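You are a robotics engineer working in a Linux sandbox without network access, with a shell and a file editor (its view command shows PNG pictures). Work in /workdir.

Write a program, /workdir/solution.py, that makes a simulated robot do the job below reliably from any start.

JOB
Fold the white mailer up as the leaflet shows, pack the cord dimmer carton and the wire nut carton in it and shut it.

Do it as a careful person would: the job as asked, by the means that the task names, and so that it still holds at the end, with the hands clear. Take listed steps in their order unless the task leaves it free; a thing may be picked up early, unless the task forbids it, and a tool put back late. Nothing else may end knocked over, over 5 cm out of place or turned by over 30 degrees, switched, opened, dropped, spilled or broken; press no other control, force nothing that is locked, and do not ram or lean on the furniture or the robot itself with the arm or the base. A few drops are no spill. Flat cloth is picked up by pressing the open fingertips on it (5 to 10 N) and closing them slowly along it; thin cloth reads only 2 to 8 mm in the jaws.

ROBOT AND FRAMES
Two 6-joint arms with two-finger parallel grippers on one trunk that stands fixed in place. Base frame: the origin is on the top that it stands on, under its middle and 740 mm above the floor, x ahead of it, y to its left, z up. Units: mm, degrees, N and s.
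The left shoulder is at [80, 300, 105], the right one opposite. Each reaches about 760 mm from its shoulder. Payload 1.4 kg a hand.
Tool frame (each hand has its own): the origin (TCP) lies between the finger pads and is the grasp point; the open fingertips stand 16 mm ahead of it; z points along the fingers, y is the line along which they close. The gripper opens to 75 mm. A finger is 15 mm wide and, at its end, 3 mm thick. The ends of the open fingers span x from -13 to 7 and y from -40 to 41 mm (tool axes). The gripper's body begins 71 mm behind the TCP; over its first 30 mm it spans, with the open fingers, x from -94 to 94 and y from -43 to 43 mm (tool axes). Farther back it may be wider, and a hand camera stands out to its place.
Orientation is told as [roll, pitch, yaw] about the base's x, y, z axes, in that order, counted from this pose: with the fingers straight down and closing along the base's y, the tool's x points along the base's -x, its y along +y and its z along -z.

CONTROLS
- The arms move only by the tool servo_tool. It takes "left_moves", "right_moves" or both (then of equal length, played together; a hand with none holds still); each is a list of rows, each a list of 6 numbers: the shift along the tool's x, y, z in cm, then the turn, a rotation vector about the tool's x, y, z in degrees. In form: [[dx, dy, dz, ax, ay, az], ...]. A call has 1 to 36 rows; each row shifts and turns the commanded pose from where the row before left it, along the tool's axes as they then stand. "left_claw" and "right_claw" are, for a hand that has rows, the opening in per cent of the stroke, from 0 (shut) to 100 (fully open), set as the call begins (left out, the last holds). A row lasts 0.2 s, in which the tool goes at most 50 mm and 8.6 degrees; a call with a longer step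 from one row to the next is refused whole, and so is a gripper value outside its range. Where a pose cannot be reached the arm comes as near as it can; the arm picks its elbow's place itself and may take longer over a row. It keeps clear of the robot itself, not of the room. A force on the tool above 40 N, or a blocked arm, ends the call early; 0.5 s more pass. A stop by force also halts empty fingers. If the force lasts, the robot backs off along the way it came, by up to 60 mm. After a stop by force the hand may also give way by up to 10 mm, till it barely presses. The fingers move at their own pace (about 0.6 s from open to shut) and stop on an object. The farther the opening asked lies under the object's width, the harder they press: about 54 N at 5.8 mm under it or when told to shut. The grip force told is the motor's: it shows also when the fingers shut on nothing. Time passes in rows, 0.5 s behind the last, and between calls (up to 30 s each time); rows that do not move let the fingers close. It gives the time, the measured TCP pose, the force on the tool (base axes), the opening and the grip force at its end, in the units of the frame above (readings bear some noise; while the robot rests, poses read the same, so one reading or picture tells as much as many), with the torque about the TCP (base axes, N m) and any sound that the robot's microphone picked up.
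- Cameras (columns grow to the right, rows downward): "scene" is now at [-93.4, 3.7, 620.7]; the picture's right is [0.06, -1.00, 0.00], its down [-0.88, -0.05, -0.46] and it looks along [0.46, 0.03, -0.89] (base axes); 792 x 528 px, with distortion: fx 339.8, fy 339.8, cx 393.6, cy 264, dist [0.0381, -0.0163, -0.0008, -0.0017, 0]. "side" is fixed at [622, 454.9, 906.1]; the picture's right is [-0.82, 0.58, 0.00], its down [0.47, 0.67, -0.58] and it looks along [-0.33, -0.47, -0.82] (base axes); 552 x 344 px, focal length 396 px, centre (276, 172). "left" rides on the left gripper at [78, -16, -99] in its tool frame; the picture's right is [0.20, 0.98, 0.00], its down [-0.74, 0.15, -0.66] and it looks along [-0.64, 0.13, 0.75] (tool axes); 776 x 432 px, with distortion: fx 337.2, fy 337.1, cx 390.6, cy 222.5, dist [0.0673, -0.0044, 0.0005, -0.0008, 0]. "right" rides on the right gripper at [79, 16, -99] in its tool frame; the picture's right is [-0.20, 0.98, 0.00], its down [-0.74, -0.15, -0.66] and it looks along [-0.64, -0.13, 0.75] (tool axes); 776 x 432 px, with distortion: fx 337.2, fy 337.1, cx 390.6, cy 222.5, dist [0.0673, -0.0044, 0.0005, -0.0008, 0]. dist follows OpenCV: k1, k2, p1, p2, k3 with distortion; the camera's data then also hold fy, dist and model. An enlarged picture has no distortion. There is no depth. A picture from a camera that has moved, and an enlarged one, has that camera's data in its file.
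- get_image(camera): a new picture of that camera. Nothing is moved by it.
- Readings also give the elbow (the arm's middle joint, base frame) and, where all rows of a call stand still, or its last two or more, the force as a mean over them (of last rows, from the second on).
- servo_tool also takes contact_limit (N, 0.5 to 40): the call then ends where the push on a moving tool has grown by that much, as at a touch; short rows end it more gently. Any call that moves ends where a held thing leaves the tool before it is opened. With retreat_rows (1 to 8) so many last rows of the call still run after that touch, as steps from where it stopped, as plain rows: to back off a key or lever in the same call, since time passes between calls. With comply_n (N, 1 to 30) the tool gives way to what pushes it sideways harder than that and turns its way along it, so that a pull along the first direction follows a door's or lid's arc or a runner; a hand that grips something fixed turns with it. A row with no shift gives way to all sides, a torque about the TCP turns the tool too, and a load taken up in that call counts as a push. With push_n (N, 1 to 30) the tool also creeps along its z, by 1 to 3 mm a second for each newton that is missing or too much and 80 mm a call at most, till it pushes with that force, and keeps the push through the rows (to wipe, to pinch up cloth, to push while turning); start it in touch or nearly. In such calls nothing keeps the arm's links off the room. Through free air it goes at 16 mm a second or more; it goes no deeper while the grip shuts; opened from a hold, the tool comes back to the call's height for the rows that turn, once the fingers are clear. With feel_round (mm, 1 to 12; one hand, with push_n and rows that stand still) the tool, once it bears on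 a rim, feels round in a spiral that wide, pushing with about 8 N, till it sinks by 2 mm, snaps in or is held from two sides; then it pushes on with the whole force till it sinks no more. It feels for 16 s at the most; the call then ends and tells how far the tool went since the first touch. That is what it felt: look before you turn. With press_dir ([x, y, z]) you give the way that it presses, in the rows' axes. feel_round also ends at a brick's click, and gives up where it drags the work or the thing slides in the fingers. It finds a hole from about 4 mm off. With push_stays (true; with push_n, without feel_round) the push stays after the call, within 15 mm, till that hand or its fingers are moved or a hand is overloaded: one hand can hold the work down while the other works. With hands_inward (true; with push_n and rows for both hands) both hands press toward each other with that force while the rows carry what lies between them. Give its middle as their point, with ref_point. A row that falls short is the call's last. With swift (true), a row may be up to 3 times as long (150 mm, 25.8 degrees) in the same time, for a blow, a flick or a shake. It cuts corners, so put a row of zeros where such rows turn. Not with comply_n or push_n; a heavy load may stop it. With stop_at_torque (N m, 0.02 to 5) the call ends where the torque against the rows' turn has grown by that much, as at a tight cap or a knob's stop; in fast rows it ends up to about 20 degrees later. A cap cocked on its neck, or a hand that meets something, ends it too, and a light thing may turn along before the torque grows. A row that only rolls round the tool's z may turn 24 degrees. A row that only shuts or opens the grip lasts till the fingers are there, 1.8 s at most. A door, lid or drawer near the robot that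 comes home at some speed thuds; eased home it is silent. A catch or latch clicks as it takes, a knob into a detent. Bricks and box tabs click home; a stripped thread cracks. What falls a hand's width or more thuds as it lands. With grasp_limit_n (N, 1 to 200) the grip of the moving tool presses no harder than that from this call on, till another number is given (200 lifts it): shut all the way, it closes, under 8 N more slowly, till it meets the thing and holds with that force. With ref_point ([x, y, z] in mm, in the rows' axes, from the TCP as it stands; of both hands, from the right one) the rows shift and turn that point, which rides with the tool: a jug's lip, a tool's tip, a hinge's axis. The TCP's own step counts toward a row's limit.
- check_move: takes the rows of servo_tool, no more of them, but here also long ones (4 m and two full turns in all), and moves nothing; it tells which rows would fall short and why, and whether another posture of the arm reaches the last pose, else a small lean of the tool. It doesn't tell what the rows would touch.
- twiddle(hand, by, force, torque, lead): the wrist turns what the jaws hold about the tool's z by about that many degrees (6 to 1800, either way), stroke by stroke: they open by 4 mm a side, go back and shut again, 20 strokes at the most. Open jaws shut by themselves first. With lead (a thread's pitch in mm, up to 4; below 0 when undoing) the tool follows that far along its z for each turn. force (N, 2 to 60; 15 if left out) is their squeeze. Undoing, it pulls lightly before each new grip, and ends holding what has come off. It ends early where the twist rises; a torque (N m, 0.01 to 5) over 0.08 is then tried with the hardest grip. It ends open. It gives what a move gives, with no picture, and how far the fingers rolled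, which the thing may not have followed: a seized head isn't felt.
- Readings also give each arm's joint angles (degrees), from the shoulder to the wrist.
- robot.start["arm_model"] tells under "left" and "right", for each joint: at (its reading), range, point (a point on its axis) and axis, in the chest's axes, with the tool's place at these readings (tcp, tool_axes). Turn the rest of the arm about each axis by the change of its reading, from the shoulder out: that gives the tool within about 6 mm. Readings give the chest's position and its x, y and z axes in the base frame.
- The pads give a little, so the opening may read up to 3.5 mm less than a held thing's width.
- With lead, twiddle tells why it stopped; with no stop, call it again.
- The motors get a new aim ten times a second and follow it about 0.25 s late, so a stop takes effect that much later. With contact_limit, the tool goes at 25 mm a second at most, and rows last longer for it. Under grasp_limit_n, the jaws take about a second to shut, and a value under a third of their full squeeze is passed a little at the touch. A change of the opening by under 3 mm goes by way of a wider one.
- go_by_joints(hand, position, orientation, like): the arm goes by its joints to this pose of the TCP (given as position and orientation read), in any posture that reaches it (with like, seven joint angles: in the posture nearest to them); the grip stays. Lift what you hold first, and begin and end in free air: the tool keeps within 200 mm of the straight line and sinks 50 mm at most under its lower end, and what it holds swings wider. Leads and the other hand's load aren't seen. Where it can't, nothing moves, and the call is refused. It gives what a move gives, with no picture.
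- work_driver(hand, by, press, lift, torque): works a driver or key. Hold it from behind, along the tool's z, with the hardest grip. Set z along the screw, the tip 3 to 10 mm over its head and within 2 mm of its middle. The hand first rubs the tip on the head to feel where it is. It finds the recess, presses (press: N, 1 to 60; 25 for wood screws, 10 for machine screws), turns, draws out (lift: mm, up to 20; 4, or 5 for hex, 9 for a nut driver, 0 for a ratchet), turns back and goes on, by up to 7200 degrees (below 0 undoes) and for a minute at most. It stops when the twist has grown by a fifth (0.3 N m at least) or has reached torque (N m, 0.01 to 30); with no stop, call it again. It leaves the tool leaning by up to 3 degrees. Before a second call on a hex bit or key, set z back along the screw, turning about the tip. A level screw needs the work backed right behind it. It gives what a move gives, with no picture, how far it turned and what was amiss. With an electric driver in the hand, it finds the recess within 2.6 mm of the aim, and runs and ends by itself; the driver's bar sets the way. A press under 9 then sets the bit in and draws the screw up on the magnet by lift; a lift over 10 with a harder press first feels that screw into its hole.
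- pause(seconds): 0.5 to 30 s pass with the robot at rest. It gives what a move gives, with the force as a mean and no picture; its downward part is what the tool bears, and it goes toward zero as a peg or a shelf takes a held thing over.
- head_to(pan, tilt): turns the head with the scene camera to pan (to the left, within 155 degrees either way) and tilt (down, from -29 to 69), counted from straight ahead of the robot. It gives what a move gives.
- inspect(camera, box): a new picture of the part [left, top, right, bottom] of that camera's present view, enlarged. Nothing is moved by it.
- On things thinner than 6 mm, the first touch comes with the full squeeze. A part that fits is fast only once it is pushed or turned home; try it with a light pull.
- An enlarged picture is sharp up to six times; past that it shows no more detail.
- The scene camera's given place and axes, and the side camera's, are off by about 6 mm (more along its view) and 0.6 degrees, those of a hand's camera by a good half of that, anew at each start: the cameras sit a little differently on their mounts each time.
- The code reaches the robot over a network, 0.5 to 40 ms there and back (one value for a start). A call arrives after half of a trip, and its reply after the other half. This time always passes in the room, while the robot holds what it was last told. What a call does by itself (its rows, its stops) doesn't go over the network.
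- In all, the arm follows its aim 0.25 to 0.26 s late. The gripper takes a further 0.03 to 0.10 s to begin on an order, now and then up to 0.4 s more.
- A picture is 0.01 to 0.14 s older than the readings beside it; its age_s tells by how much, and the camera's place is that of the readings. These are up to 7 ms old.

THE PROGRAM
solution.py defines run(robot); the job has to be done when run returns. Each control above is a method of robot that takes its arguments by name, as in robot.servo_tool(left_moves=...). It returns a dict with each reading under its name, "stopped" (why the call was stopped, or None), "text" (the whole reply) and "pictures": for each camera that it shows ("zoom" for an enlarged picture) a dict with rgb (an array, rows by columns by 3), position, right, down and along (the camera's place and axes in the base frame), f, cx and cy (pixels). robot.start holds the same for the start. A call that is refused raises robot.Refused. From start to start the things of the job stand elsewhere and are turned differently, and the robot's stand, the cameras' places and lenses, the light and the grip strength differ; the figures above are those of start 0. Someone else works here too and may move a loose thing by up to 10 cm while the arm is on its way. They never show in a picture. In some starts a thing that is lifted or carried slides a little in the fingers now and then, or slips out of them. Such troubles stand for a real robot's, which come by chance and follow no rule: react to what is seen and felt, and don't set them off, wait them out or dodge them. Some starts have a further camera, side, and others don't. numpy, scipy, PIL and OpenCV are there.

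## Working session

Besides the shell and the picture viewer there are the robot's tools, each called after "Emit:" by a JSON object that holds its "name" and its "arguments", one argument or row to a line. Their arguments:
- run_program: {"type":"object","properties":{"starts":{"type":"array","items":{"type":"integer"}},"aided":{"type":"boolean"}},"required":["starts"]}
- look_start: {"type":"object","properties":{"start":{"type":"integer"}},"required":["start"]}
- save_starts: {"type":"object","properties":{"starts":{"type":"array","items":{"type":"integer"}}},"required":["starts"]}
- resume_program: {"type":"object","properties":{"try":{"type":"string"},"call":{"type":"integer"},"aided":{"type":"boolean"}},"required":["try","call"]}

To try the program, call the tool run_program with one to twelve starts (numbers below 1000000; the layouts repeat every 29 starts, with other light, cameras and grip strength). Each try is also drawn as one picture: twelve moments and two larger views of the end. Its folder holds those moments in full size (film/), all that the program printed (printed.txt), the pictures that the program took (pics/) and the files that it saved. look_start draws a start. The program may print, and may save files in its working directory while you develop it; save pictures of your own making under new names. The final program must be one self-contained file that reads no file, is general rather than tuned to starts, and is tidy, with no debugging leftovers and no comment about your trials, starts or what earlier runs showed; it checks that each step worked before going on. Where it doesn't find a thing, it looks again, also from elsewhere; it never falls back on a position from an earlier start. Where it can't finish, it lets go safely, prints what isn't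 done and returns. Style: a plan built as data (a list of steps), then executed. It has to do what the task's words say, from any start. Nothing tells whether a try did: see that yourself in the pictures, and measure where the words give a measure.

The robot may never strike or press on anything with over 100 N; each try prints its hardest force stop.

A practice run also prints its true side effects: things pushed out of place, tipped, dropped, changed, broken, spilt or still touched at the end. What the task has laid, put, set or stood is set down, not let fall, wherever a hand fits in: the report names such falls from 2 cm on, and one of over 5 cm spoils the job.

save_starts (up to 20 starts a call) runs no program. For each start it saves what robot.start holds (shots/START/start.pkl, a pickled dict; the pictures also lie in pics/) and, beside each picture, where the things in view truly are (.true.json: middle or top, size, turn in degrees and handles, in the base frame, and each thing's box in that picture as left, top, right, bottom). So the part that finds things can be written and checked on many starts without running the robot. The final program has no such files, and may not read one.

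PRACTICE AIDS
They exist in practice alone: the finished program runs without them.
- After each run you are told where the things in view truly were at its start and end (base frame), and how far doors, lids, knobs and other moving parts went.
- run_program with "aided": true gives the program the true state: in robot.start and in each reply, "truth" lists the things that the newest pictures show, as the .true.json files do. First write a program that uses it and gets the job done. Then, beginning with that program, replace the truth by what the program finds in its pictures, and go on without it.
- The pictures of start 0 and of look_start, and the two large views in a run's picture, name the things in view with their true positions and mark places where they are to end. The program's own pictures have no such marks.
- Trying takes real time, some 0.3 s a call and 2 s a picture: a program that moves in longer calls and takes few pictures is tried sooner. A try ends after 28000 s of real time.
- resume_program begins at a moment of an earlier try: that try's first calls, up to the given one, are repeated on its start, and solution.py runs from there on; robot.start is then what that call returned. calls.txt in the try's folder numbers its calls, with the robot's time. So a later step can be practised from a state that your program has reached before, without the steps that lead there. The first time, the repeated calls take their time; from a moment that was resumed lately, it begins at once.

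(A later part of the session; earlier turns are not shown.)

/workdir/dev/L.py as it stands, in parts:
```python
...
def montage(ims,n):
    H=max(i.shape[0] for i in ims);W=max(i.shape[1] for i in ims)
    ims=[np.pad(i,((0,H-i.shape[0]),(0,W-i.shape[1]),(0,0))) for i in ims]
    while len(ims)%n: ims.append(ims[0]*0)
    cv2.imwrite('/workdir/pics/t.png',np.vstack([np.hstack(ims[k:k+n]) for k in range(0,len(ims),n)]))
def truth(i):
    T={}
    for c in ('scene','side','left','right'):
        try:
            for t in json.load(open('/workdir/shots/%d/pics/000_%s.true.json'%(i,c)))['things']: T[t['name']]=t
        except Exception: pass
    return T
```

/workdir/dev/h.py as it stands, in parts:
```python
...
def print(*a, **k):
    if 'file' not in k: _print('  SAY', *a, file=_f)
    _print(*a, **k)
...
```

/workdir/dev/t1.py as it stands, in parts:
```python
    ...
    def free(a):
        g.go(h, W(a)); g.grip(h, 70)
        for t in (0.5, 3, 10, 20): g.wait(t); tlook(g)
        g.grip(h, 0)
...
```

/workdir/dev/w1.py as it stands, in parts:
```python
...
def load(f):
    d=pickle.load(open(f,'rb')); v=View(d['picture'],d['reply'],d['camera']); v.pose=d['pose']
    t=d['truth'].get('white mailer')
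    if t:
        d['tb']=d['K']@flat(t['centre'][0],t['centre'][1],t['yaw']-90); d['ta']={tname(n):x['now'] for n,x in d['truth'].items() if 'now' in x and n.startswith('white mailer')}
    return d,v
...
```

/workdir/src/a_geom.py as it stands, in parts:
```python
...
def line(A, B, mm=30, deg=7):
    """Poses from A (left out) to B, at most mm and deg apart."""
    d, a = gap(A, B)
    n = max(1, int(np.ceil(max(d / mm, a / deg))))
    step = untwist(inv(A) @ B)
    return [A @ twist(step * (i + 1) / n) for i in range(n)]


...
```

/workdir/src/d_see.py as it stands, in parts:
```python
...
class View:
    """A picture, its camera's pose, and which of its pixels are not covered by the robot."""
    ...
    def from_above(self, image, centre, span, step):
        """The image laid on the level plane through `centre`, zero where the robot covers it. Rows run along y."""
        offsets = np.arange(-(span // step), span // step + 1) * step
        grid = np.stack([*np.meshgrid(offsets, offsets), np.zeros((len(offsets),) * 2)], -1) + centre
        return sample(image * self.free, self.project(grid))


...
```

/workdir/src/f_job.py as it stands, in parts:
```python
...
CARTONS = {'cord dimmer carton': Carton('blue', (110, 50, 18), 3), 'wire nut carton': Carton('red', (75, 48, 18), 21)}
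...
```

```bash
cd /workdir && cat src/h_fold.py src/j_plan.py
```

```text
# ---------------------------------------------------------------- front wall and back wall

CREASE = np.array([51.5, 0, 1.5])
CORNER_GRIP = pointing((86.5, 66, 1.5), toward(30), toward(120))
MIDDLE_GRIP = pointing((86.5, -25, 1.5), toward(0), toward(-90))
TURNED = flat(285, 0, 180)


def front_wall(angle):
    return folded({'front': angle})['front']


def pinch(job, hand, what):
    job.grip(hand, 0)
    if not 1 < job.width(hand) < 4.5:
        raise Trouble('the %s is not in the fingers' % what)


def release(job, hand, width=30, back=60):
    job.grip(hand, width, rows=2)
    job.go(hand, backed(job.goal(hand), back))


def break_front_edge(job):
    """Squeezes the flat front wall between crease and edge and rolls it up, so that its edge stays off the table."""
    def at(angle, width, depth, x=44):
        return job.box @ tool((x, 40, 3 - depth), Y, (-angle, 0), (1, -width / 2, 16))

    job.reach({'left': at(-2.5, 75, -50)}, {'left': 75})
    job.confirm()
    job.go('left', at(-2.5, 75, -8))
    job.go('left', at(-2.5, 75, 14), mm=7)
    job.grip('left', 45, 13, 1)
    width = job.width('left')
    x = apply(inv(job.box) @ job.now('left'), (1, -width / 2, 16))[0]
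    if width < 55:
        raise Trouble('the finger missed the edge of the front wall')
    job.go('left', at(13, width, 14, x), deg=3)
    job.wait(5)
    job.go('left', at(6.5, job.width('left'), 12, x), deg=4)
    job.go('left', at(6.5, 75, 10, x), width=75, grasp_limit_n=200)
    job.go('left', at(5, 75, -2, x), at(0, 75, -50, x))


def take_front_wall(job):
    """Wedges a finger under the front wall, pinches it and folds it up, while the other hand holds the blank."""
    def wedge(x, z):
        return job.box @ placed((x, 70, z), (front_wall(40) @ CORNER_GRIP)[:3, :3], (7, 18, 16))

    def wall(angle):
        return job.box @ front_wall(angle) @ CORNER_GRIP

    hold, first = job.box @ placed((-175, -110, 3), leaning(240, 8, 150)), max(job.angles['front'], 40)
    if job.angles['front'] < 25:
        job.reach({'right': raised(hold, 50), 'left': wedge(126, 40)}, {'right': 10, 'left': 30})
        job.confirm()
        job.go_both({'right': raised(hold, 7), 'left': wedge(124, 6)})
        job.go_both({'right': raised(hold, -8), 'left': wedge(124, -0.5)}, mm=5)
        job.go('left', wedge(106, -0.5), mm=5)
    else:
        job.reach({'left': backed(wall(first), 45)}, {'left': 50})
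        job.confirm()
    job.go('left', wall(first), mm=6)
    pinch(job, 'left', 'front wall')
    job.play({'left': [raised(wall(a), -4) for a in np.linspace(first + 5, 80, 6)]})
    if job.angles['front'] < 25:
        job.go('right', raised(hold, 60))
    return inv(job.box @ front_wall(80)) @ job.now('left')


def raise_walls(job):
    """With the back wall held flat, swings the floor over onto it by the front wall, and back again."""
    def carrying(box, swing, angle, slide=0):
        return box @ pose(apply(turn(CREASE * [-1, 1, 1], -Y, swing), CREASE) - CREASE + slide * X) @ front_wall(angle) @ grip

    def wall_at(swing):
        return np.interp(swing, (0, 50, 85, 120, 141), (80, 72, 76, 98, 114))

    def swung(swing, strut, push, slide):
        force = job.box[:3, :3] @ rot(-Y, swing) @ (-strut, 0, push)
        return job.arm['left'].loaded(carrying(job.box, swing, wall_at(swing), slide), force, apply(inv(grip), CREASE + 60 * Y))

    grip = take_front_wall(job)
    job.play({'left': [carrying(K, 0, 80) for K in line(job.box, flat(322, -5, -4), 12, 4)]})
    job.box = level(job.now('left') @ inv(carrying(np.eye(4), 0, 80)))
    hold = job.box @ placed((-94, -64, 3), leaning(221, 40, 292))
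    job.travel({'right': raised(hold, 60)}, {'right': 0})
    job.go('right', raised(hold, 10), hold)
    job.go('right', job.arm['right'].loaded(hold, -18 * Z))
    job.play({'left': [swung(a, 4 + a / 60, 1 + a / 50, -6) for a in np.linspace(6, 117, 19)]})
    job.go('right', hold, backed(hold, 55), pose((0, -45, 125)) @ backed(hold, 55), parked('right'))
    job.play({'left': [swung(a, 5, 4, -4) for a in np.linspace(122, 141, 4)]})
    job.wait(9)
    job.play({'left': [swung(a, 5, 1, 4) for a in np.linspace(135, 100, 6)]
              + [swung(a, 5, -1.5, 8) for a in np.linspace(95, 55, 8)]})
    shift = untwist(inv(job.box) @ flat(305, -10, 0))
    job.play({'left': [carrying(job.box @ twist(shift * k / 9), a, wall_at(a)) for k, a in enumerate(np.linspace(48, 0, 9), 1)]})
    job.box = job.box @ twist(shift)
    job.play({'left': [raised(carrying(job.box, 0, a), -4) for a in np.linspace(85, 120, 6)]})
    job.wait(7)
    job.go('left', carrying(job.box, 0, 75))
    release(job, 'left', 40, 50)


def slide_box(job, hand, grip, path, look=True):
    """Pinches the front wall and slides the box along the path."""
    T = job.box @ front_wall(job.angles['front']) @ grip
    job.reach({hand: backed(T, 50)}, {hand: 32})
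    if look:
        job.confirm()
    job.go(hand, T)
    pinch(job, hand, 'front wall')
    grip = inv(job.box) @ job.now(hand)
    job.play({hand: [K @ grip for K in path]})
    job.box = level(job.now(hand) @ inv(grip))
    release(job, hand, 32, 60)


def near_place(job):
    return np.less(gap(job.box, TURNED), (20, 6)).all()


def turn_box(job):
    """Turns the box so that its front wall faces the robot; also brings it back if it has strayed."""
    far = -60 < yaw_of(job.box) < 100
    if far:
        slide_box(job, 'left', CORNER_GRIP, line(job.box, flat(300, 0, 116), 12, 7.2))
    if not near_place(job):
        slide_box(job, 'left', MIDDLE_GRIP, line(job.box, TURNED, 12, 6), not far)


# ---------------------------------------------------------------- ears
# From here on, poses are given for the left hand at the turned box; Job.on mirrors them for the right one.

def panel(name, angles):
    return HALF_TURN @ folded(angles)[name]


@contextmanager
def side_held(job, hand, approach, width):
    """Holds the flat side panel down with the other hand, while this one begins at `approach`."""
    other = OTHER[hand]
    hold = job.on(other, placed((0, 180, 3), leaning(90, 20, 90)))
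    job.reach({other: backed(hold, 70), hand: approach}, {other: 66, hand: width})
    job.confirm()
    job.go(other, backed(hold, 10), hold)
    job.go(other, job.arm[other].loaded(hold, -22 * Z))
    yield
    job.go(other, hold, backed(hold, 70))


def stand_front_wall(job):
    """Pushes the front wall far inward, so that it springs back to upright."""
    def at(angle, off=0):
        F = panel('front', {'front': angle})
        R = leaning(150, np.interp(angle, (70, 120), (34, 16)), 95)
        return job.on('left', poking(apply(F, (103.5, -35, -off)), F[:3, 2], R))

    first = job.angles['front']
    with side_held(job, 'left', raised(at(first, 18), 50), 0):
        job.go('left', at(first, 18), *[at(a) for a in np.linspace(first, 140, 9)])
        for force, angle in ((12, 146), (20, 150)):
            inward = (job.box @ front_wall(angle))[:3, 2]
            job.go('left', job.arm['left'].loaded(at(angle), force * unit(inward - 0.5 * Z)))
        job.wait(11)
        job.go('left', *[at(a) for a in np.linspace(142, 85, 7)], at(85, 12), raised(at(85, 12), 50))


def fold_back_ear(job, hand):
    """Pushes the ear round low down, where the wall does not give way."""
    def at(angle, off=0):
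        F = panel('left back ear', {'back': job.angles['back'], 'left back ear': angle})
        u = np.clip((angle - 15) / 130, 0, 1)
        R = leaning(*[np.interp(angle, (10, 65, 145), v) for v in ((93, 120, 172), (56, 54, 36), (182, 215, 90))])
        point = apply(F, (-63.5 - 8 * u, u - 123, 0)) - off * unit(F[:3, 2] * [1, 1, 0])
        return job.on(hand, poking(point, F[:3, 2], R))

    first = job.angles[hand + ' back ear']
    with side_held(job, hand, backed(at(first, 24), 60), 0):
        job.go(hand, at(first, 24))
        job.go(hand, *[at(a) for a in np.linspace(first, 135, 16)], mm=9, deg=8.4)
        job.wait(9)
        job.go(hand, *[at(a) for a in np.linspace(127, 110, 4)], deg=8.4)
        job.go(hand, raised(at(110), 75))


def fold_front_ear(job, hand):
    """Pinches the ear and folds it far round."""
    def at(angle):
        grip = pointing((85.5, -118, 1.5), toward(-8), toward(82))
        F = panel('left front ear', {'front': min(job.angles['front'], 85), 'left front ear': angle})
        return job.on(hand, F @ turn(apply(grip, TIP), -X, max(18 - angle, 0)) @ grip)

    first = job.angles[hand + ' front ear']
    with side_held(job, hand, backed(at(first), 60), 48):
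        job.go(hand, at(first))
        job.play({hand: [at(a) for a in np.linspace(first, max(first, 18), 7)]}, {hand: 0})
        job.play({hand: [at(a) for a in np.linspace(max(first, 18) + 7, 149, 17)]})
        job.wait(8)
        job.go(hand, *[at(a) for a in np.linspace(142, 115, 5)])
        release(job, hand, 26)


# ---------------------------------------------------------------- side walls
# The worker's knots: how far out and how high its inner fingertip is, its lean outward and toward the robot, its x.

RAISE = [(194, 25, 55, 5, -12), (183, 50, 55, 10, -12), (167, 75, 52, 15, -12), (150, 93, 48, 20, -12),
         (131, 106, 42, 25, -12), (110, 113, 36, 28, -12), (88, 116, 30, 30, -12), (68, 112, 24, 32, -12)]
OVER = [(54, 102, 20, 35, -8), (46, 86, 17, 37, -4), (46, 68, 15, 38, 0)]
DOWN = [(44, 54, 10, 40, 4), (42, 40, 5, 41, 8), (41, 22, 0, 41, 9)]


def roll_side(job, hand):
    """Raises a side panel, rolls it over the ears and squeezes its tab into the slot.
    The other hand, on the lid, tips the box to let a finger under, then holds it down with the back wall upright."""
    def worker(out, z, lean_out, lean_in, x, width=0):
        return job.on(hand, placed((x, out, z), rot(X, -lean_out) @ leaning(180, lean_in, 180), (1, -width / 2, 16)))

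    def holder(angle):
        return job.on(other, panel('back', {'back': angle}) @ pointing((-156.5, -66, 1.5), toward(250), toward(340)))

    def on_top(z):
        return job.on(hand, placed((0, 84, z), leaning(180, 18, 90), (1.5, 0, 16)))

    other, lean, clicks = OTHER[hand], job.angles['back'], job.clicks
    near, upright = backed(holder(lean), 68), holder(max(lean, 84))
    tipped = job.on(hand, turn((0, -88, 0), X, 5)) @ inv(job.on(hand, np.eye(4))) @ upright
    job.reach({other: turn(apply(near, TIP), Z, 10 * SIDE[other]) @ near, hand: worker(250, 60, 55, 0, -12)},
              {other: 50, hand: 0})
    job.confirm()
    job.go_both({other: holder(lean), hand: worker(240, 6, 55, 0, -12)})
    pinch(job, other, 'lid')
    job.go(other, upright, raised(tipped, 3))
    job.go(hand, worker(197, 5, 55, 0, -12), mm=10)
    job.go(other, upright, job.arm[other].loaded(upright, -18 * Z), mm=10)
    job.go(hand, *[worker(*k) for k in RAISE], mm=12)
    job.go(hand, worker(*RAISE[-1], 50), width=50, mm=9)
    job.go(hand, *[worker(*k, 50) for k in OVER], mm=12)
    job.go(other, job.arm[other].loaded(holder(91), -12 * Z + 2.5 * job.box[:3, 0]))
    job.go(hand, *[worker(*k, 50) for k in DOWN], mm=12)
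    job.go(hand, worker(59, 20, 0, 41, 9, 32), width=32, mm=8)
    job.go(hand, worker(80, 21, 0, 39, 9, 10), width=0)
    job.grip(hand, 0, 8, 2)
    job.go(hand, worker(80, 10, 0, 39, 9, 10), mm=3)
    job.go(hand, worker(80, 14, 0, 39, 9, 10), width=30, grasp_limit_n=200)
    job.go(hand, backed(job.goal(hand), 80))
    job.go(hand, on_top(100), width=0)
    job.go(hand, on_top(69), on_top(66), job.arm[hand].loaded(on_top(66), -22 * Z))
    job.go(other, holder(90), holder(83), mm=6)
    job.grip(other, 44)
    job.go(other, backed(holder(85), 73))
    job.go(hand, on_top(66), on_top(100))
    if job.clicks == clicks:
        raise Trouble('the tab did not click into its slot')


# ---------------------------------------------------------------- the plan

# `creases` tells for each crease that the step changes its expected angle and the least one that will do.
Step = namedtuple('Step', 'what action arguments creases', defaults=((), {}))
PLAN = [
    Step('find the flat mailer', find_blank),
    Step('check the arms against the cameras', calibrate, (5,)),
    *[Step('make room by the ' + name, clear_away, (name,)) for name in CARTONS],
    Step('draw the blank between the hands', draw_blank),
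    Step('check the arms at the place of work', calibrate, (12,)),
    Step('break the crease of the front wall', break_front_edge, (), {'front': (5, 2)}),
    Step('raise the front wall and the back wall', raise_walls, (), {'front': (67, 50), 'back': (67, 55)}),
    Step('turn the box round', turn_box, (), {'front': (67, 50), 'back': (67, 55)}),
    Step('stand the front wall upright', stand_front_wall, (),
         {'front': (89, 83), 'left front ear': (-20, -45), 'right front ear': (-20, -45)}),
    *[Step('fold the %s %s ear in' % (hand, wall), action, (hand,), {'%s %s ear' % (hand, wall): (87, 81)})
      for hand in SIDE for wall, action in (('back', fold_back_ear), ('front', fold_front_ear))],
    *[Step('roll the %s side wall in' % hand, roll_side, (hand,),
           {'back': (84, 78), hand + ' outer': (90, 82), hand + ' top': (91, 75), hand + ' inner': (88, 75)}) for hand in SIDE],
    *[Step('pack the ' + name, pack, (name,)) for name in CARTONS],
    Step('fold the wings of the lid', fold_wings, (), {'left wing': (92, 85), 'right wing': (92, 85)}),
    Step('fold the flap', fold_flap, (), {'lid': (5, -5), 'flap': (40, 25)}),
    Step('shut the lid', shut_lid, (), {'back': (91, 80), 'lid': (91, 84), 'flap': (88, 60)})]
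ATTEMPTS = 3


def perform(job, step):
    """Does one step and sees that it worked; after a trouble it lets go, looks again and begins it anew."""
    expected = {crease: angle for crease, (angle, _) in step.creases.items()}
    for attempt in range(1, ATTEMPTS + 1):
        try:
            if job.angles['front'] > 78 and job.angles['lid'] < 20 and not near_place(job) and step.action is not turn_box:
                turn_box(job)
                job.park()
                job.look()
            step.action(job, *step.arguments)
            if step.creases:
                job.park()
                job.look(expected)
            for crease, (_, least) in step.creases.items():
                if job.angles[crease] < least:
                    raise Trouble('the %s stands at only %.0f degrees' % (crease, job.angles[crease]))
            return
        except (Trouble, job.robot.Refused) as trouble:
            job.withdraw()
            if attempt == ATTEMPTS:
                raise Stuck(trouble)
            print('%s: %s; trying again' % (step.what, trouble))
            job.look(expected)


def run(robot):
    job = Job(robot)
    for number, step in enumerate(PLAN):
        try:
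            perform(job, step)
        except (Stuck, Trouble, robot.Refused) as trouble:
            print('Stopped: %s.\nNot done: %s.' % (trouble, '; '.join(s.what for s in PLAN[number:])))
            return
    print('The mailer is folded, packed and shut.')
```

```bash
cd /workdir && cat src/i_shut.py dev/h.py dev/sum.sh dev/L.py dev/ed.py
```

```text
# ---------------------------------------------------------------- packing

def packed(job, name):
    """Whether the carton's colour is seen in the box."""
    colour, (length, width, height), under = CARTONS[name]
    view, inside = job.close_view(), apply(job.box, block(range(-46, 47), range(-76, 77), [under + height]))
    return sample(view.tinted(colour), view.project(inside)[None]).sum() > 0.3 * length * width


def pack(job, name):
    """Carries a carton low over the table, lifts it over the side wall and sets it down inside."""
    if packed(job, name):
        return
    hand, _ = take(job, name, job.find_carton(name))
    height = CARTONS[name].level
    inside, over, beside, low = (job.on(hand, tool(point, Y)) for point in (
        (-2, 0, height + 5), (-12, 0, 87), (-12, 250, 87), (-12, 250, 30)))
    lifted = raised(job.goal(hand), 25)
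    job.play({hand: [lifted] + job.arm[hand].along(lifted, low)}, carrying=True)
    try:
        job.confirm()
        job.go(hand, beside, over, raised(inside, 45 - height), carrying=True)
        job.go(hand, raised(inside, -1), mm=12, carrying=True)
    except Trouble:
        if job.width(hand) > 30:
            job.go(hand, *([over, beside] if gap(job.now(hand), low)[0] > 80 else []), low, raised(low, -26))
        raise
    job.grip(hand, job.width(hand) + 6)
    job.go(hand, raised(inside, 45 - height), over, beside)
    job.park()
    job.look()
    if not packed(job, name):
        raise Trouble('the %s is not seen in the box' % name)


# ---------------------------------------------------------------- the lid

def fold_wings(job):
    """Creases both wings, each hand holding the lid for the other, then squeezes them flat against the lid."""
    def wing(hand, angle):
        F = panel('left wing', {'back': lean, 'left wing': angle})
        return job.on(hand, F @ pointing((-172.5, -105, 1.5), toward(237), toward(327)))

    def astride(hand, y):
        return job.on(hand, panel('back', {'back': lean}) @ pointing((-172.5, -y, 1.5), toward(252), toward(342)))

    def both(poses, width=None):
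        job.play({h: poses(h) for h in SIDE}, None if width is None else dict.fromkeys(SIDE, width))

    lean = job.angles['back']
    job.reach({h: backed(wing(h, 0), 45) for h in SIDE}, dict.fromkeys(SIDE, 36))
    job.confirm()
    job.go_both({h: wing(h, 0) for h in SIDE})
    both(lambda h: [wing(h, 0)] * 3, 0)
    both(lambda h: [wing(h, a) for a in np.linspace(6, 45, 7)])
    for hand in SIDE:
        job.play({hand: [wing(hand, a) for a in np.linspace(52, 107, 9)]})
        job.wait(6)
        job.play({hand: [wing(hand, a) for a in np.linspace(100, 45, 9)]})
    job.go_both({h: wing(h, 52) for h in SIDE})
    both(lambda h: [wing(h, 52)] * 2, 30)
    job.go_both({h: backed(wing(h, 52), 50) for h in SIDE})
    job.travel({h: astride(h, 135) for h in SIDE}, dict.fromkeys(SIDE, 75))
    job.go_both({h: astride(h, 52) for h in SIDE}, mm=10)
    both(lambda h: [astride(h, 52)] * 3, 0)
    both(lambda h: line(astride(h, 52), astride(h, 135), 10), 22)


@contextmanager
def wall_held(job, approach, width):
    """Holds the box down by its right side wall, while the left hand begins at `approach`."""
    def at(y, z):
        return job.on('right', placed((0, y, z), leaning(90, 35, 180), (1.5, 1.5, 16)))

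    job.reach({'right': at(111, 95), 'left': approach}, {'right': 0, 'left': width})
    job.confirm()
    job.go('right', at(86, 70), at(86, 66))
    job.go('right', job.arm['right'].loaded(at(86, 66), -24 * Z))
    yield
    job.go('right', at(86, 66), at(111, 95))


def bend_flap(job, back, side, knots):
    """Pinches the flap from the side and leads it through these angles of the lid and the flap."""
    def at(lid, flap):
        F = panel('flap', {'back': job.angles['back'], 'lid': lid, 'flap': flap})
        return job.on('left', F @ pointing((-245.6, -48, 1.5), toward(back), toward(side)))

    first = at(job.angles['lid'], job.angles['flap'])
    with wall_held(job, backed(first, 50), 44):
        job.go('left', first)
        pinch(job, 'left', 'flap')
        job.go('left', *[at(*knot) for knot in knots], deg=6)
        release(job, 'left', 30, 50)


def fold_flap(job):
    """Bends the lid's crease once and folds the flap only so far that it stays springy and holds the lid."""
    bend_flap(job, 240, 330, ((15, 3), (30, 8), (28, 28), (18, 50), (8, 70), (3, 85), (5, 60), (9, 42)))


# The lid's angle, the flap's angle and the tool's lean, with the back wall drawn against its stop.
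CURL = ((6, 50, 27), (14, 66, 22), (23, 86, 20), (32, 101, 17), (41, 109, 17))
TUCK = ((48, 112, 17), (55, 110, 17), (62, 105, 17))
DRAWN = 91


def shut_lid(job):
    """Draws the lid down by its flap, tucks the flap in behind the front wall and presses the lid home."""
    def on_flap(lid, flap, tilt, back=DRAWN, along=38, off=0):
        F = panel('flap', {'back': back, 'lid': lid, 'flap': flap})
        return job.on('left', placed(apply(F, (-213.6 - along, -35, -off)), leaning(180, tilt, 90), (1, -25, 16)))

    def on_lid(lid, tilt, width=62):
        F = panel('lid', {'back': DRAWN, 'lid': lid})
        return job.on('left', placed(apply(F, (-168.5, -35, 0)), leaning(180, tilt, 90), (1, width / 2, 16)))

    if job.angles['lid'] > 35:
        bend_flap(job, 268, 178, ((35, 45), (15, 55), (-5, 70), (12, 58), (30, 48)))
        job.park()
        job.look({'lid': 32, 'flap': 46})
    now = job.angles['lid'], job.angles['flap']
    behind, touch = on_flap(*now, 35, job.angles['back'], 42, 16), on_flap(*now, 32, job.angles['back'], 40)
    curl = [touch] + [on_flap(*knot) for knot in CURL]
    with wall_held(job, pose(-100 * job.box[:3, 1]) @ behind, 50):
        job.go('left', behind, touch)
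        if job.steer({'left': [T for A, B in zip(curl, curl[1:]) for T in line(A, B, 6)]}, rows=3) > 4:
            raise Trouble('the lid catches')
        lead = pose(0.9 * (job.goal('left') - curl[-1])[:3, 3])
        job.go('left', *[lead @ on_flap(lid, flap + job.angles['front'] - 86, tilt) for lid, flap, tilt in TUCK], mm=8)
        job.go('left', on_lid(72, 12, 50), on_lid(79, 6, 50), mm=6)
        job.go('left', on_lid(90, -5), width=62, mm=6)
        job.go('left', job.arm['left'].loaded(on_lid(90, -5), -8 * Z, (1, 31, 16)))
        job.wait(10)
        job.go('left', on_lid(90, -5), raised(on_lid(90, -5), 25), mm=5)
        job.go('left', raised(on_lid(90, 10), 60))


# ======== development harness ========
import pickle, glob, os, time, traceback
np.set_printoptions(precision=1, suppress=True, linewidth=200)
USE_TRUTH = False
STOP_AFTER = None
os.makedirs('views', exist_ok=True)
_f = open('log.txt', 'w', buffering=1); _S = dict(n=0, step='', truth={}, K=np.eye(4), job=None)
def log(*a): print(*a, file=_f)
def short(n): return ''.join(w[:2] for w in n.split())
def tname(n): return n[13:].replace(' wall top', ' top').replace('lid wing', 'wing').replace(' wall', '').replace('tuck ', '')
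def tangles(): return {tname(n): t['now'] for n, t in _S['truth'].items() if 'now' in t and n.startswith('white mailer')}
def tbox():
    t = _S['truth'].get('white mailer'); return t and flat(t['centre'][0], t['centre'][1], t['yaw'] - 90)
def tstr():
    t = _S['truth'].get('white mailer')
    if not t: return ''
    return 'M(%d %d %d %d t%d) ' % (*t['centre'], t['yaw'] - 90, t['tilt']) + ' '.join('%s=%.0f' % (short(n), a) for n, a in tangles().items() if abs(a) > 2.5 and abs(a - _S.get('shown', {}).get(n, 0)) > 2)
class Spy:
    def __init__(s, robot): s.r, s.start, s.Refused = robot, robot.start, robot.Refused; s.note(robot.start)
    def note(s, r):
        for t in r.get('truth') or []:
            o = _S['truth'].get(t['name'])
            if o and 'size' in t and 'centre' in t and 'inside' not in t['name'] and np.linalg.norm(np.subtract(o['centre'], t['centre'])) > 12 and t['name'] != 'white mailer': log('   MOVED', t['name'], o['centre'], t['centre'], t.get('yaw'), t.get('tilt'))
            _S['truth'][t['name']] = t
    def __getattr__(s, n):
        def f(**k):
            r = getattr(s.r, n)(**k); s.note(r); _S['last'] = r
            if n in ('servo_tool', 'go_by_joints', 'pause'):
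                fr = [x for x in traceback.extract_stack()[:-1] if x.name not in ('go', 'travel', 'go_both', 'grip', 'play', 'reach', 'steer', 'wait', 'both', 'pinch', 'release', '__enter__', '__exit__', 'f', 'anchor', 'park')][-1]
                _S['pend'] = (fr.name, fr.line[:38], [h for h in SIDE if h + '_moves' in k or k.get('hand') == h], n)
                t = ' | '.join(l for l in r['text'].split('\n') if l and not l.startswith(('t:', 'left_', 'right_', 'chest', 'head', 'truth')) and 'joints allow' not in l and not l.startswith('stops so far'))[:300]
                if t: log('   TEXT', t)
            return r
        return f
def after(self):
    if 'pend' not in _S: return
    name, src, hands, n = _S.pop('pend'); o = '%6.1f %-38s' % (self.reply['t'], src if n != 'go_by_joints' else 'ANCHOR')
    for h in hands:
        B = inv(self.box); T, C = B @ self.now(h), B @ self.goal(h)
        o += ' %s %s lag%s F%.0f w%.1f' % (h[0], apply(T, TIP).round().astype(int), (apply(T, TIP) - apply(C, TIP)).round().astype(int), np.linalg.norm(self.reply[h + '_ft_force']), self.width(h))
    log(o, tstr()); _S['shown'] = {**_S.get('shown', {}), **{n: a for n, a in tangles().items() if abs(a - _S.get('shown', {}).get(n, 0)) > 2}}
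def wrap(cls, name):
    old = getattr(cls, name)
    def f(self, *a, **k):
        try: return old(self, *a, **k)
        finally: after(self)
    setattr(cls, name, f)
for _n in ('play', 'wait', 'anchor'): wrap(Rig, _n)
def keep(job, view, tag, **more):
    _S['n'] += 1
    pickle.dump(dict(picture=view.lens, reply={k: v for k, v in job.reply.items() if k not in ('pictures', 'truth')}, camera=view.sight[0], pose=view.pose, truth=dict(_S['truth']), K=_S['K'], box=job.box, angles=dict(job.angles), step=_S['step'], **more), open('views/%03d_%s.pkl' % (_S['n'], tag), 'wb'))
def verdict(job, tag):
    T = tbox(); o = '  %s box(%.1f %.1f %.1f)' % (tag, *job.box[:2, 3], yaw_of(job.box))
    if T is not None:
        d = untwist(inv(_S['K'] @ T) @ job.box); A = tangles()
        o += ' err(%.1f %.1f %.1f) ' % tuple(d[[0, 1, 5]]) + ' '.join('%s=%.0f/%.0f' % (short(n), job.angles[n], a) for n, a in A.items() if abs(job.angles[n] - a) > 2.5)
    else: o += ' '.join(' %s=%.0f' % (short(n), a) for n, a in job.angles.items() if abs(a) > 2)
    log(o)
_look, _cv, _confirm, _spot = Job.look, Job.close_view, Job.confirm, Job.spot
def cv(self, *a, **k):
    v = _cv(self, *a, **k); keep(self, v, _S.get('why', 'x'), expected=_S.get('expected')); return v
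def look(self, expected=(), *a, **k):
    _S['why'], _S['expected'] = 'look', dict(expected); c = time.process_time()
    if USE_TRUTH and (self.angles or expected):
        self.view(); old = self.box, Counter(self.angles); dict.update(self.angles, expected); self.close_view(); self.angles = Counter({n: a for n, a in tangles().items() if abs(a) > 1}); self.box = _S['K'] @ tbox(); r = None
    else:
        r = _look(self, expected, *a, **k)
    if not any(self.angles.values()) and tbox() is not None: _S['K'] = self.box @ inv(tbox())
    verdict(self, 'LOOK cpu%.1f' % (time.process_time() - c)); return r
def confirm(self, *a, **k):
    _S['why'], _S['expected'] = 'confirm', None
    if USE_TRUTH:
        self.close_view()
        if np.greater(gap(_S['K'] @ tbox(), self.box), (9, 4)).any(): raise Trouble('the mailer was moved')
    else: return _confirm(self, *a, **k)
def spot(self, view, name, guess, radius):
    P = _spot(self, view, name, guess, radius); t = _S['truth'].get(name); keep(self, view, 'spot', name=name, guess=guess)
    log('  SPOT', view.sight[0], name[:4], None if P is None else (P[:3, 3].round(), round(yaw_of(P))), t and ((_S['K'] @ pose(t['centre']))[:3, 3].round(), t['yaw'])); return P
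Job.look, Job.close_view, Job.confirm, Job.spot = look, cv, confirm, spot
_solve = Calibration.solve
def solve(self):
    r = _solve(self); log('  CAL', dict(r), 'of', dict(Counter(s[0][0] for s in self.sightings)), 'scene', self.scene, *[self.arms[h].errors[0] for h in SIDE]); return r
Calibration.solve = solve
_perform = perform
def perform(job, step, *a):
    k = PLAN.index(step); _S['step'] = step.what
    if k < _S.get('first', 0): return
    if STOP_AFTER is not None and k > STOP_AFTER: raise Stuck('dev stop')
    state = {n: v for n, v in job.__dict__.items() if n not in ('robot', 'reply', 'wide')}
    pickle.dump((k, job.reply['t'], job.reply['left_position'], job.reply['right_position']), open('views/key_%02d.pkl' % k, 'wb'))
    pickle.dump((_S['K'], {h: job.arm[h].errors for h in SIDE}, job.calibration.scene, job.calibration.sightings, job.calibration.blanks, {n: v for n, v in state.items() if n not in ('arm', 'calibration')}), open('views/state_%02d.pkl' % k, 'wb'))
    log('STEP %d %s t=%.1f' % (k, step.what, job.reply['t'])); _S['shown'] = {}
    try: return _perform(job, step, *a)
    except Exception as e: log('  EXC', repr(e), traceback.format_exc()[-700:] if not isinstance(e, (Stuck, Trouble)) else ''); raise
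_print = print
def print(*a, **k):
    if 'file' not in k: _print('  SAY', *a, file=_f)
    _print(*a, **k)
_init = Job.__init__
def init(self, robot):
    _init(self, Spy(robot)); r = robot.start
    if r['t'] > 0:
        for f in sorted(glob.glob('/workdir/runs/*/views/key_*.pkl'), reverse=True):
            k, t, L, R = pickle.load(open(f, 'rb'))
            if -0.3 < r['t'] - t < 6 and np.allclose(L, r['left_position'], atol=.6) and np.allclose(R, r['right_position'], atol=.6) and k == _S.setdefault('first', k):
                _S['K'], E, self.calibration.scene, self.calibration.sightings, self.calibration.blanks, st = pickle.load(open(f.replace('key_', 'state_'), 'rb'))
                for h in SIDE: self.arm[h].errors = E[h]
                self.__dict__.update(st); self.view(); log('restored', f); break
        else: raise SystemExit('no state')
Job.__init__ = init
#!/bin/bash
# dev/sum.sh RUN : short summary of each start
for d in /workdir/runs/$1_start*; do echo "== $(basename $d) $(grep -c STEP $d/log.txt) steps"; grep -E "SAY|EXC|MOVED|stopped in|out of reach|thud" $d/log.txt | cut -c1-170 | head -${2:-12}; done
import pickle,json,glob,time,os
for f in sorted(glob.glob('/workdir/src/[a-j]_*.py')): exec(open(f).read())
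np.set_printoptions(precision=2,suppress=True,linewidth=200)
def stack(M,ang): return np.array([M@F for F in folded(ang).values()])
def overlay(view,box,angles,sc=1,camera=None):
    camera=view.pose if camera is None else camera; frames=placed_panels(box,angles)
    im=view.rgb[...,::-1].astype('u1').copy(); im[view.free<.5]//=2
    im=cv2.resize(im,None,fx=sc,fy=sc)
    panel,points,out=open_rims(apply(inv(box),camera[:3,3]),angles); uv=view.project(each(frames[panel],points),camera)
    for p in uv: cv2.circle(im,tuple(((p+.5)*sc*16-8).astype(int)),16,(0,0,255),-1,shift=4)
    return im
def montage(ims,n):
    H=max(i.shape[0] for i in ims);W=max(i.shape[1] for i in ims)
    ims=[np.pad(i,((0,H-i.shape[0]),(0,W-i.shape[1]),(0,0))) for i in ims]
    while len(ims)%n: ims.append(ims[0]*0)
    cv2.imwrite('/workdir/pics/t.png',np.vstack([np.hstack(ims[k:k+n]) for k in range(0,len(ims),n)]))
def truth(i):
    T={}
    for c in ('scene','side','left','right'):
        try:
            for t in json.load(open('/workdir/shots/%d/pics/000_%s.true.json'%(i,c)))['things']: T[t['name']]=t
        except Exception: pass
    return T
def sub(f, a, b, n=1):
    s=open(f).read(); assert s.count(a)>=1, (f,a); open(f,'w').write(s.replace(a,b) if n==0 else s.replace(a,b,n))
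def cut(f, a, b, new):
    s=open(f).read(); i=s.index(a); j=s.index(b,i) if b else len(s); open(f,'w').write(s[:i]+new+s[j:])
A,B,C,D,E,F,G,H,I,J=['/workdir/src/'+n for n in 'a_geom.py b_rig.py c_card.py d_see.py e_cal.py f_job.py g_ready.py h_fold.py i_shut.py j_plan.py'.split()]
```

```bash
cd /workdir && dev/sum.sh 069 8; cat dev/dry2.py; cat dev/w1.py dev/w5.py dev/w6.py; ls runs/069_start46 runs/069_start46/film; nproc
```

```text
== 069_start31 4 steps
  SAY make room by the wire nut carton: there is no free place for the wire nut carton; trying again
  SAY make room by the wire nut carton: there is no free place for the wire nut carton; trying again
  EXC Stuck(Trouble('there is no free place for the wire nut carton')) 
  SAY Stopped: there is no free place for the wire nut carton.
== 069_start35 9 steps
   MOVED wire nut carton [230.0, -84.0, 9.0] [214.0, -286.0, 9.0] 89.0 0
   TEXT heard: thud, thud
  SAY turn the box round: the mailer is not seen; trying again
  EXC Trouble('the mailer is not seen') 
  SAY Stopped: the mailer is not seen.
== 069_start36 17 steps
   MOVED wire nut carton [295.0, -190.0, 9.0] [296.0, -417.0, 9.0] 0.0 0
   TEXT left hand out of reach, approached as far as the arm can: row 4 (row 4: the arm would meet the robot's body; short by 12.0 mm and 0.0 degrees)
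  SAY pack the cord dimmer carton: an arm fell short of its pose; trying again
   TEXT left hand out of reach, approached as far as the arm can: row 4 (row 4: the arm would meet the robot's body; short by 8.0 mm and 0.0 degrees)
  SAY pack the cord dimmer carton: an arm fell short of its pose; trying again
   TEXT left hand out of reach, approached as far as the arm can: row 4 (row 4: the arm would meet the robot's body; short by 5.0 mm and 0.0 degrees)
  EXC Stuck(Trouble('an arm fell short of its pose')) 
  SAY Stopped: an arm fell short of its pose.
== 069_start38 9 steps
   MOVED wire nut carton [138.0, -177.0, 9.0] [212.0, -288.0, 9.0] 89.0 0
   TEXT heard: thud, thud
  SAY turn the box round: the front wall is not in the fingers; trying again
  EXC Trouble('the mailer is not seen') 
  SAY Stopped: the mailer is not seen.
== 069_start41 4 steps
   TEXT right hand out of reach, approached as far as the arm can: row 7 (row 7: the arm would meet the other arm; short by 21.0 mm and 4.0 degrees)
  SAY check the arms against the cameras: an arm fell short of its pose; trying again
   TEXT right hand out of reach, approached as far as the arm can: row 5 (row 5: the arm would meet the other arm; short by 9.0 mm and 2.0 degrees)
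  SAY check the arms against the cameras: an arm fell short of its pose; trying again
   MOVED wire nut carton [15.0, -128.0, 9.0] [1.0, -122.0, 9.0] 137.0 0
  SAY make room by the wire nut carton: there is no free place for the wire nut carton; trying again
   MOVED wire nut carton [1.0, -122.0, 9.0] [-13.0, -120.0, 9.0] 168.0 0
  SAY make room by the wire nut carton: there is no free place for the wire nut carton; trying again
== 069_start45 21 steps
   TEXT right hand out of reach, approached as far as the arm can: row 7 (row 7: the arm would meet the other arm; short by 6.0 mm and 1.0 degrees)
   TEXT right hand out of reach, approached as far as the arm can: row 1 (row 1: the arm would meet the other arm; short by 12.0 mm and 0.0 degrees)
  SAY check the arms against the cameras: an arm fell short of its pose; trying again
   MOVED cord dimmer carton [129.0, 449.0, 9.0] [123.0, 465.0, 9.0] 149.0 0
   MOVED wire nut carton [193.0, -209.0, 9.0] [268.0, -417.0, 9.0] 0.0 0
   MOVED cord dimmer carton [123.0, 464.0, 9.0] [260.0, 246.0, 33.0] 89.0 0
   MOVED cord dimmer carton [260.0, 246.0, 33.0] [267.0, -5.0, 54.0] 89.0 0
   MOVED cord dimmer carton [267.0, -5.0, 54.0] [267.0, -5.0, 12.0] 89.0 0
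== 069_start46 19 steps
   MOVED wire nut carton [69.0, -134.0, 9.0] [261.0, -420.0, 9.0] -1.0 1
   MOVED cord dimmer carton [162.0, 520.0, 9.0] [281.0, 250.0, 34.0] 90.0 1
   MOVED cord dimmer carton [281.0, 250.0, 34.0] [289.0, 2.0, 58.0] 90.0 1
   MOVED cord dimmer carton [289.0, 2.0, 58.0] [290.0, 1.0, 14.0] 90.0 1
   MOVED wire nut carton [261.0, -420.0, 9.0] [275.0, -247.0, 34.0] 89.0 1
   MOVED wire nut carton [275.0, -247.0, 34.0] [284.0, 2.0, 56.0] 89.0 0
   MOVED wire nut carton [284.0, 2.0, 56.0] [285.0, 2.0, 31.0] 89.0 0
   MOVED cord dimmer carton [296.0, -5.0, 12.0] [309.0, -28.0, 12.0] 91.0 0
== 069_start49 4 steps
  SAY make room by the wire nut carton: there is no free place for the wire nut carton; trying again
  SAY make room by the wire nut carton: there is no free place for the wire nut carton; trying again
  EXC Stuck(Trouble('there is no free place for the wire nut carton')) 
  SAY Stopped: there is no free place for the wire nut carton.
== 069_start51 21 steps
   MOVED cord dimmer carton [231.0, 364.0, 9.0] [277.0, 449.0, 9.0] 1.0 0
   MOVED wire nut carton [178.0, -417.0, 9.0] [216.0, -415.0, 10.0] -1.0 1
   TEXT stopped in row 1 (left hand): the force on the tool passed its limit at 40 N (the readings are from after the stop); the commanded pose is now the measured one
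   MOVED cord dimmer carton [277.0, 448.0, 9.0] [272.0, 252.0, 34.0] -90.0 0
   MOVED cord dimmer carton [272.0, 252.0, 34.0] [279.0, 3.0, 56.0] -91.0 0
   MOVED cord dimmer carton [279.0, 3.0, 56.0] [279.0, 4.0, 13.0] -91.0 0
   MOVED wire nut carton [216.0, -416.0, 9.0] [265.0, -247.0, 35.0] 90.0 0
   MOVED wire nut carton [265.0, -247.0, 35.0] [277.0, 3.0, 56.0] 91.0 1
== 069_start54 4 steps
  SAY make room by the wire nut carton: there is no free place for the wire nut carton; trying again
  SAY make room by the wire nut carton: there is no free place for the wire nut carton; trying again
  EXC Stuck(Trouble('there is no free place for the wire nut carton')) 
  SAY Stopped: there is no free place for the wire nut carton.
# kinematic dry run of the whole plan on layouts: python3 dev/dry2.py [upto] layouts...
import sys, traceback
exec(open('/workdir/dev/L.py').read())
class Fake:
    class Refused(Exception): pass
    def __init__(s, start):
        s.T = {h: read_pose(start, h) for h in SIDE}; s.w = {h: 75 for h in SIDE}; s.t = 0; s.n = 0; s.start = s.rep(); s.held = 2.2; s.track = []
    def rep(s):
        r = dict(t=s.t, stopped=None, text='click')
        for h, T in s.T.items():
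            r[h + '_position'] = T[:3, 3]; r[h + '_orientation'] = Rotation.from_matrix(T[:3, :3] @ np.diag([-1., 1, -1])).as_euler('xyz', degrees=True)
            r[h + '_width'] = s.w[h]; r[h + '_joint angles'] = [0] * 7; r[h + '_ft_force'] = np.zeros(3); r[h + '_grasp_force'] = 57
        return r
    def servo_tool(s, **k):
        for h in s.T:
            if h + '_claw' in k: s.w[h] = max(s.held, k[h + '_claw'] * .75)
            for row in k.get(h + '_moves', []):
                assert np.linalg.norm(row[:3]) <= 5.001 and np.linalg.norm(row[3:]) <= 8.601, ('row too long', row)
                s.T[h] = s.T[h] @ twist(np.array(row) * [10, 10, 10, 1, 1, 1]); s.track.append((h, s.T[h], s.w[h], s.step))
        s.t += .5 + .2 * max(len(k.get(h + '_moves', [])) for h in s.T); s.n += 1
        return s.rep()
    def pause(s, seconds): s.t += seconds; return s.rep()
    def go_by_joints(s, **k): return s.rep()
    def head_to(s, **k): return s.rep()
_pk = Counter()
def packed(job, name): _pk[name] += 1; job.robot.held = 2.2; return _pk[name] % 2 == 0
class Dry(Job):
    def view(s, *a, **k): return None
    def look(s, expected=()): dict.update(s.angles, expected)
    def confirm(s): pass
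    def close_view(s): return None
    def find_carton(s, name): s.park(0); return s.C[name]
    def map_table(s, v): pass
    def spot(s, view, name, guess, radius): s.robot.held = CARTONS[name].size[1]; s.cur = name; return guess
    def grip(s, hand, width, force=200, rows=3):
        if force == 13: s.robot.held = 68
        super().grip(hand, width, force, rows)
        if width > 50 and getattr(s, 'cur', None):
            s.C[s.cur] = level(s.goal(hand) @ pose((0,0,16))); print('   put', s.cur[:4], s.C[s.cur][:2, 3].round(), round(yaw_of(s.C[s.cur]))); s.cur = None
        if force != 22: s.robot.held = 2.2
    def play(s, paths, *a, **k):
        for h, p in paths.items():
            m = [min(s.arm[h].margin(T), s.arm[h].room(T) + 8) for T in p]; i = int(np.argmin(m))
            if m[i] < 2.5:
                fr = [f for f in traceback.extract_stack() if f.name not in ('go', 'travel', 'go_both', 'grip', 'play', 'reach', 'steer')][-1]
                print('   margin %.1f room %.0f' % (s.arm[h].margin(p[i]), s.arm[h].room(p[i])), h, i, len(p), s.arm[h].joints(p[i]).round(), fr.name, fr.lineno)
        return super().play(paths, *a, **k)
def dry(i, steps, verbose=False):
    start = pickle.load(open('/workdir/shots/%d/start.pkl' % i, 'rb')); T = truth(i); f = Fake(start); job = Dry(f)
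    t = T['white mailer']; job.box = flat(*t['centre'][:2], t['yaw'] - 90)
    job.C = {n: flat(*T[n]['centre'][:2], T[n]['yaw']) for n in CARTONS}
    yy, xx = np.mgrid[:301, :301] * 5. - 750; xx += 150
    job.table = (xx < 360) & (xx > -100) & (yy > min(-345, job.C['wire nut carton'][1, 3] - 120)) & (np.hypot(xx, yy) > 70) & (np.hypot(xx - 60, abs(yy) - 300) > 70) & (np.hypot(xx - 30, yy - 640) > 130)
    print('layout', i, job.box[:2, 3], round(yaw_of(job.box)), [C[:2, 3] for C in job.C.values()])
    for step in steps:
        if step.action in (calibrate, find_blank): continue
        f.step = step.what; t0, c0 = f.t, time.time()
        try: perform(job, step)
        except Exception as e:
            print('   FAILED', step.what, repr(e))
            if not isinstance(e, (Stuck, Trouble)): traceback.print_exc()
            break
        if verbose or time.time() - c0 > 8: print('  %-45s %4.0f s  (cpu %.1f)' % (step.what, f.t - t0, time.time() - c0))
    return f
if __name__ == '__main__':
    if sys.argv[1] == 'all':
        f = dry(int(sys.argv[2]), PLAN + [Step('x', lambda j: j.look({'lid': 54, 'flap': 40, 'back': 91})), PLAN[-1]], True); print(f.t, f.n); pickle.dump(f.track, open('/tmp/track.pkl', 'wb'))
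    else:
        for i in sys.argv[1:]: dry(int(i), PLAN[:5] + ([Step('x', lambda j: setattr(j, 'box', TURNED))] + [s for s in PLAN if s.action is pack]))
exec(open('/workdir/dev/L.py').read())
import sys
def tname(n): return n[13:].replace(' wall top', ' top').replace('lid wing', 'wing').replace(' wall', '').replace('tuck ', '')
def load(f):
    d=pickle.load(open(f,'rb')); v=View(d['picture'],d['reply'],d['camera']); v.pose=d['pose']
    t=d['truth'].get('white mailer')
    if t:
        d['tb']=d['K']@flat(t['centre'][0],t['centre'][1],t['yaw']-90); d['ta']={tname(n):x['now'] for n,x in d['truth'].items() if 'now' in x and n.startswith('white mailer')}
    return d,v
if __name__=='__main__':
    ims=[]
    for f in sys.argv[1:]:
        d,v=load(f); im=overlay(v,d['tb'],d['ta']); im[(v.edge_distances.min(0)==0)&(im[...,1]>0)]=(255,200,0); cv2.putText(im,f[-16:-4]+' '+d['step'],(5,20),0,.6,(0,255,0),2); ims.append(im)
    montage(ims,2)
import sys; argv=sys.argv; __name__='x'; exec(open('/workdir/dev/w1.py').read())
ims=[]
for f in argv[1:]:
    d,v=load(f); name=d['name']; c=CARTONS[name]; t=d['truth'][name]; T=d['K']@flat(*t['centre'][:2],t['yaw'])
    L,F=v.tinted(c.colour),carton_faces(*c.size)
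    p=Job.spot(None,v,name,T,130); sc=0
    print(f[-16:-4],d['camera'],name,'%.2f'%sc,untwist(inv(T)@p)[[0,1,5]].round(1))
    im=v.rgb[...,::-1].astype('u1').copy(); im[v.free<.5]//=2; l,w,h=c.size
    for P,col in ((T,(0,255,0)),(p,(255,0,255))): cv2.polylines(im,[v.project(apply(P,[(l/2,w/2,h),(l/2,-w/2,h),(-l/2,-w/2,h),(-l/2,w/2,h)])).astype('i4')],True,col)
    ims+=[im,cv2.cvtColor((L*255).astype('u1'),cv2.COLOR_GRAY2BGR)]
montage(ims[:8],2)
import sys, glob; argv=sys.argv; __name__='x'; exec(open('/workdir/dev/w1.py').read())
ims=[]
for s in argv[2:]:
  for f in sorted(glob.glob('/workdir/runs/%s_start%s/views/*spot.pkl'%(argv[1],s)))[:2]:
    d,v=load(f); name=d['name']; c=CARTONS[name]; t=d['truth'][name]; T=d['K']@flat(*t['centre'][:2],t['yaw'])
    im=v.rgb[...,::-1].astype('u1').copy(); im[v.free<.5]//=2; l,w,h=c.size
    cv2.polylines(im,[v.project(apply(T,[(l/2,w/2,h),(l/2,-w/2,h),(-l/2,-w/2,h),(-l/2,w/2,h)])).astype('i4')],True,(0,255,0))
    ims.append(im[100:500,:400])
montage(ims,4)
runs/069_start46:
calls.txt
film
film.png
log.txt
pics
printed.txt
solution.py
views

runs/069_start46/film:
00_0s.png
01_33s.png
02_65s.png
03_82s.png
04_120s.png
05_182s.png
06_232s.png
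07_335s.png
08_469s.png
09_615s.png
10_674s.png
11_726s.png
2
```

```bash
cd /workdir && cat > dev/u1.py <<'E'
exec(open('/workdir/dev/L.py').read())
ims=[]
for i in range(29):
    s=pickle.load(open('shots/%d/start.pkl'%i,'rb')); v=View(s['pictures']['scene'],s); T=truth(i)
    v.free[:]=1
    im=np.dstack([v.from_above(v.rgb[...,c],np.array([150,0,0]),700,5) for c in (2,1,0)]).astype('u1')
    im=np.ascontiguousarray(im[::-1,80:210].transpose(1,0,2)[::-1]); im=cv2.resize(im,None,fx=1.4,fy=1.4)
    for x in (300,350,400): cv2.line(im,(0,int((209.5-((x-150)/5+140))*1.4)),(14,int((209.5-((x-150)/5+140))*1.4)),(0,0,255))
    cv2.putText(im,str(i),(20,20),0,.6,(0,255,0),2); ims.append(im)
    m=T['white mailer']; print(i,m['centre'][:2],m['yaw']-90,[(T[n]['centre'][:2],T[n]['yaw']) for n in CARTONS if n in T], [(n,t.get('centre'),t.get('size')) for n,t in T.items() if 'mailer' not in n and 'carton' not in n][:4] if i<3 else '')
montage(ims,4)
E
python3 dev/u1.py
```

```text
0 [172.0, 8.0] 11.0 [([195.0, 359.0], -64.0), ([300.0, -334.0], -130.0)] []
1 [296.0, 7.0] 5.0 [([250.0, 429.0], 46.0), ([250.0, -322.0], -56.0)] [('yellow t-shirt', [50.0, 578.0, 35.0], None)]
2 [205.0, 102.0] 30.0 [([257.0, 592.0], -60.0), ([238.0, -100.0], -57.0)] []
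3 [398.0, -248.0] -94.0 [([732.0, -126.0], -37.0), ([155.0, -43.0], 110.0)] 
4 [190.0, 166.0] 11.0 [([276.0, 486.0], 127.0), ([237.0, -121.0], -156.0)] 
5 [183.0, 28.0] -22.0 [([253.0, 387.0], 160.0), ([284.0, -208.0], 105.0)] 
6 [203.0, 211.0] -25.0 [([197.0, 614.0], -37.0), ([231.0, -83.0], -51.0)] 
7 [182.0, 76.0] 20.0 [([128.0, 428.0], 136.0), ([297.0, -189.0], -60.0)] 
8 [220.0, 127.0] 28.0 [([178.0, 535.0], 16.0), ([188.0, -189.0], -55.0)] 
9 [219.0, 157.0] -14.0 [([123.0, 517.0], 40.0), ([137.0, -177.0], 100.0)] 
10 [248.0, 226.0] 17.0 [([95.0, 529.0], -2.0), ([146.0, -73.0], -99.0)] 
11 [235.0, 112.0] 16.0 [([197.0, 456.0], 62.0), ([151.0, -174.0], 1.0)] 
12 [211.0, 200.0] -20.0 [([249.0, 598.0], -29.0), ([15.0, -128.0], 114.0)] 
13 [189.0, 37.0] 7.0 [([259.0, 339.0], -106.0), ([172.0, -449.0], -173.0)] 
14 [244.0, 172.0] 16.0 [([138.0, 615.0], -59.0), ([94.0, -107.0], -158.0)] 
15 [185.0, 115.0] 7.0 [([249.0, 452.0], -180.0), ([162.0, -177.0], 97.0)] 
16 [266.0, 175.0] 15.0 [([130.0, 449.0], -89.0), ([192.0, -209.0], 134.0)] 
17 [250.0, 75.0] -20.0 [([162.0, 519.0], -173.0), ([70.0, -132.0], -11.0)] 
18 [217.0, 197.0] 13.0 [([206.0, 557.0], 18.0), ([123.0, -123.0], 1.0)] 
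19 [148.0, 27.0] 18.0 [([155.0, 464.0], 4.0), ([250.0, -235.0], -167.0)] 
20 [236.0, 218.0] 27.0 [([53.0, 573.0], 159.0), ([241.0, -60.0], 50.0)] 
21 [253.0, 135.0] -30.0 [([122.0, 525.0], -145.0), ([161.0, -159.0], 114.0)] 
22 [200.0, -68.0] 21.0 [([230.0, 364.0], 42.0), ([180.0, -417.0], -84.0)] 
23 [194.0, 94.0] 35.0 [([275.0, 500.0], 148.0), ([189.0, -220.0], 80.0)] 
24 [316.0, 48.0] -23.0 [([223.0, 492.0], -128.0), ([204.0, -222.0], 119.0)] 
25 [176.0, 101.0] -22.0 [([262.0, 555.0], -66.0), ([188.0, -155.0], -165.0)] 
26 [217.0, 127.0] 15.0 [([159.0, 532.0], 47.0), ([200.0, -116.0], 110.0)] 
27 [267.0, 138.0] -8.0 [([170.0, 648.0], -107.0), ([123.0, -71.0], 157.0)] 
28 [248.0, 207.0] -32.0 [([266.0, 563.0], -130.0), ([136.0, -90.0], -134.0)] 
```

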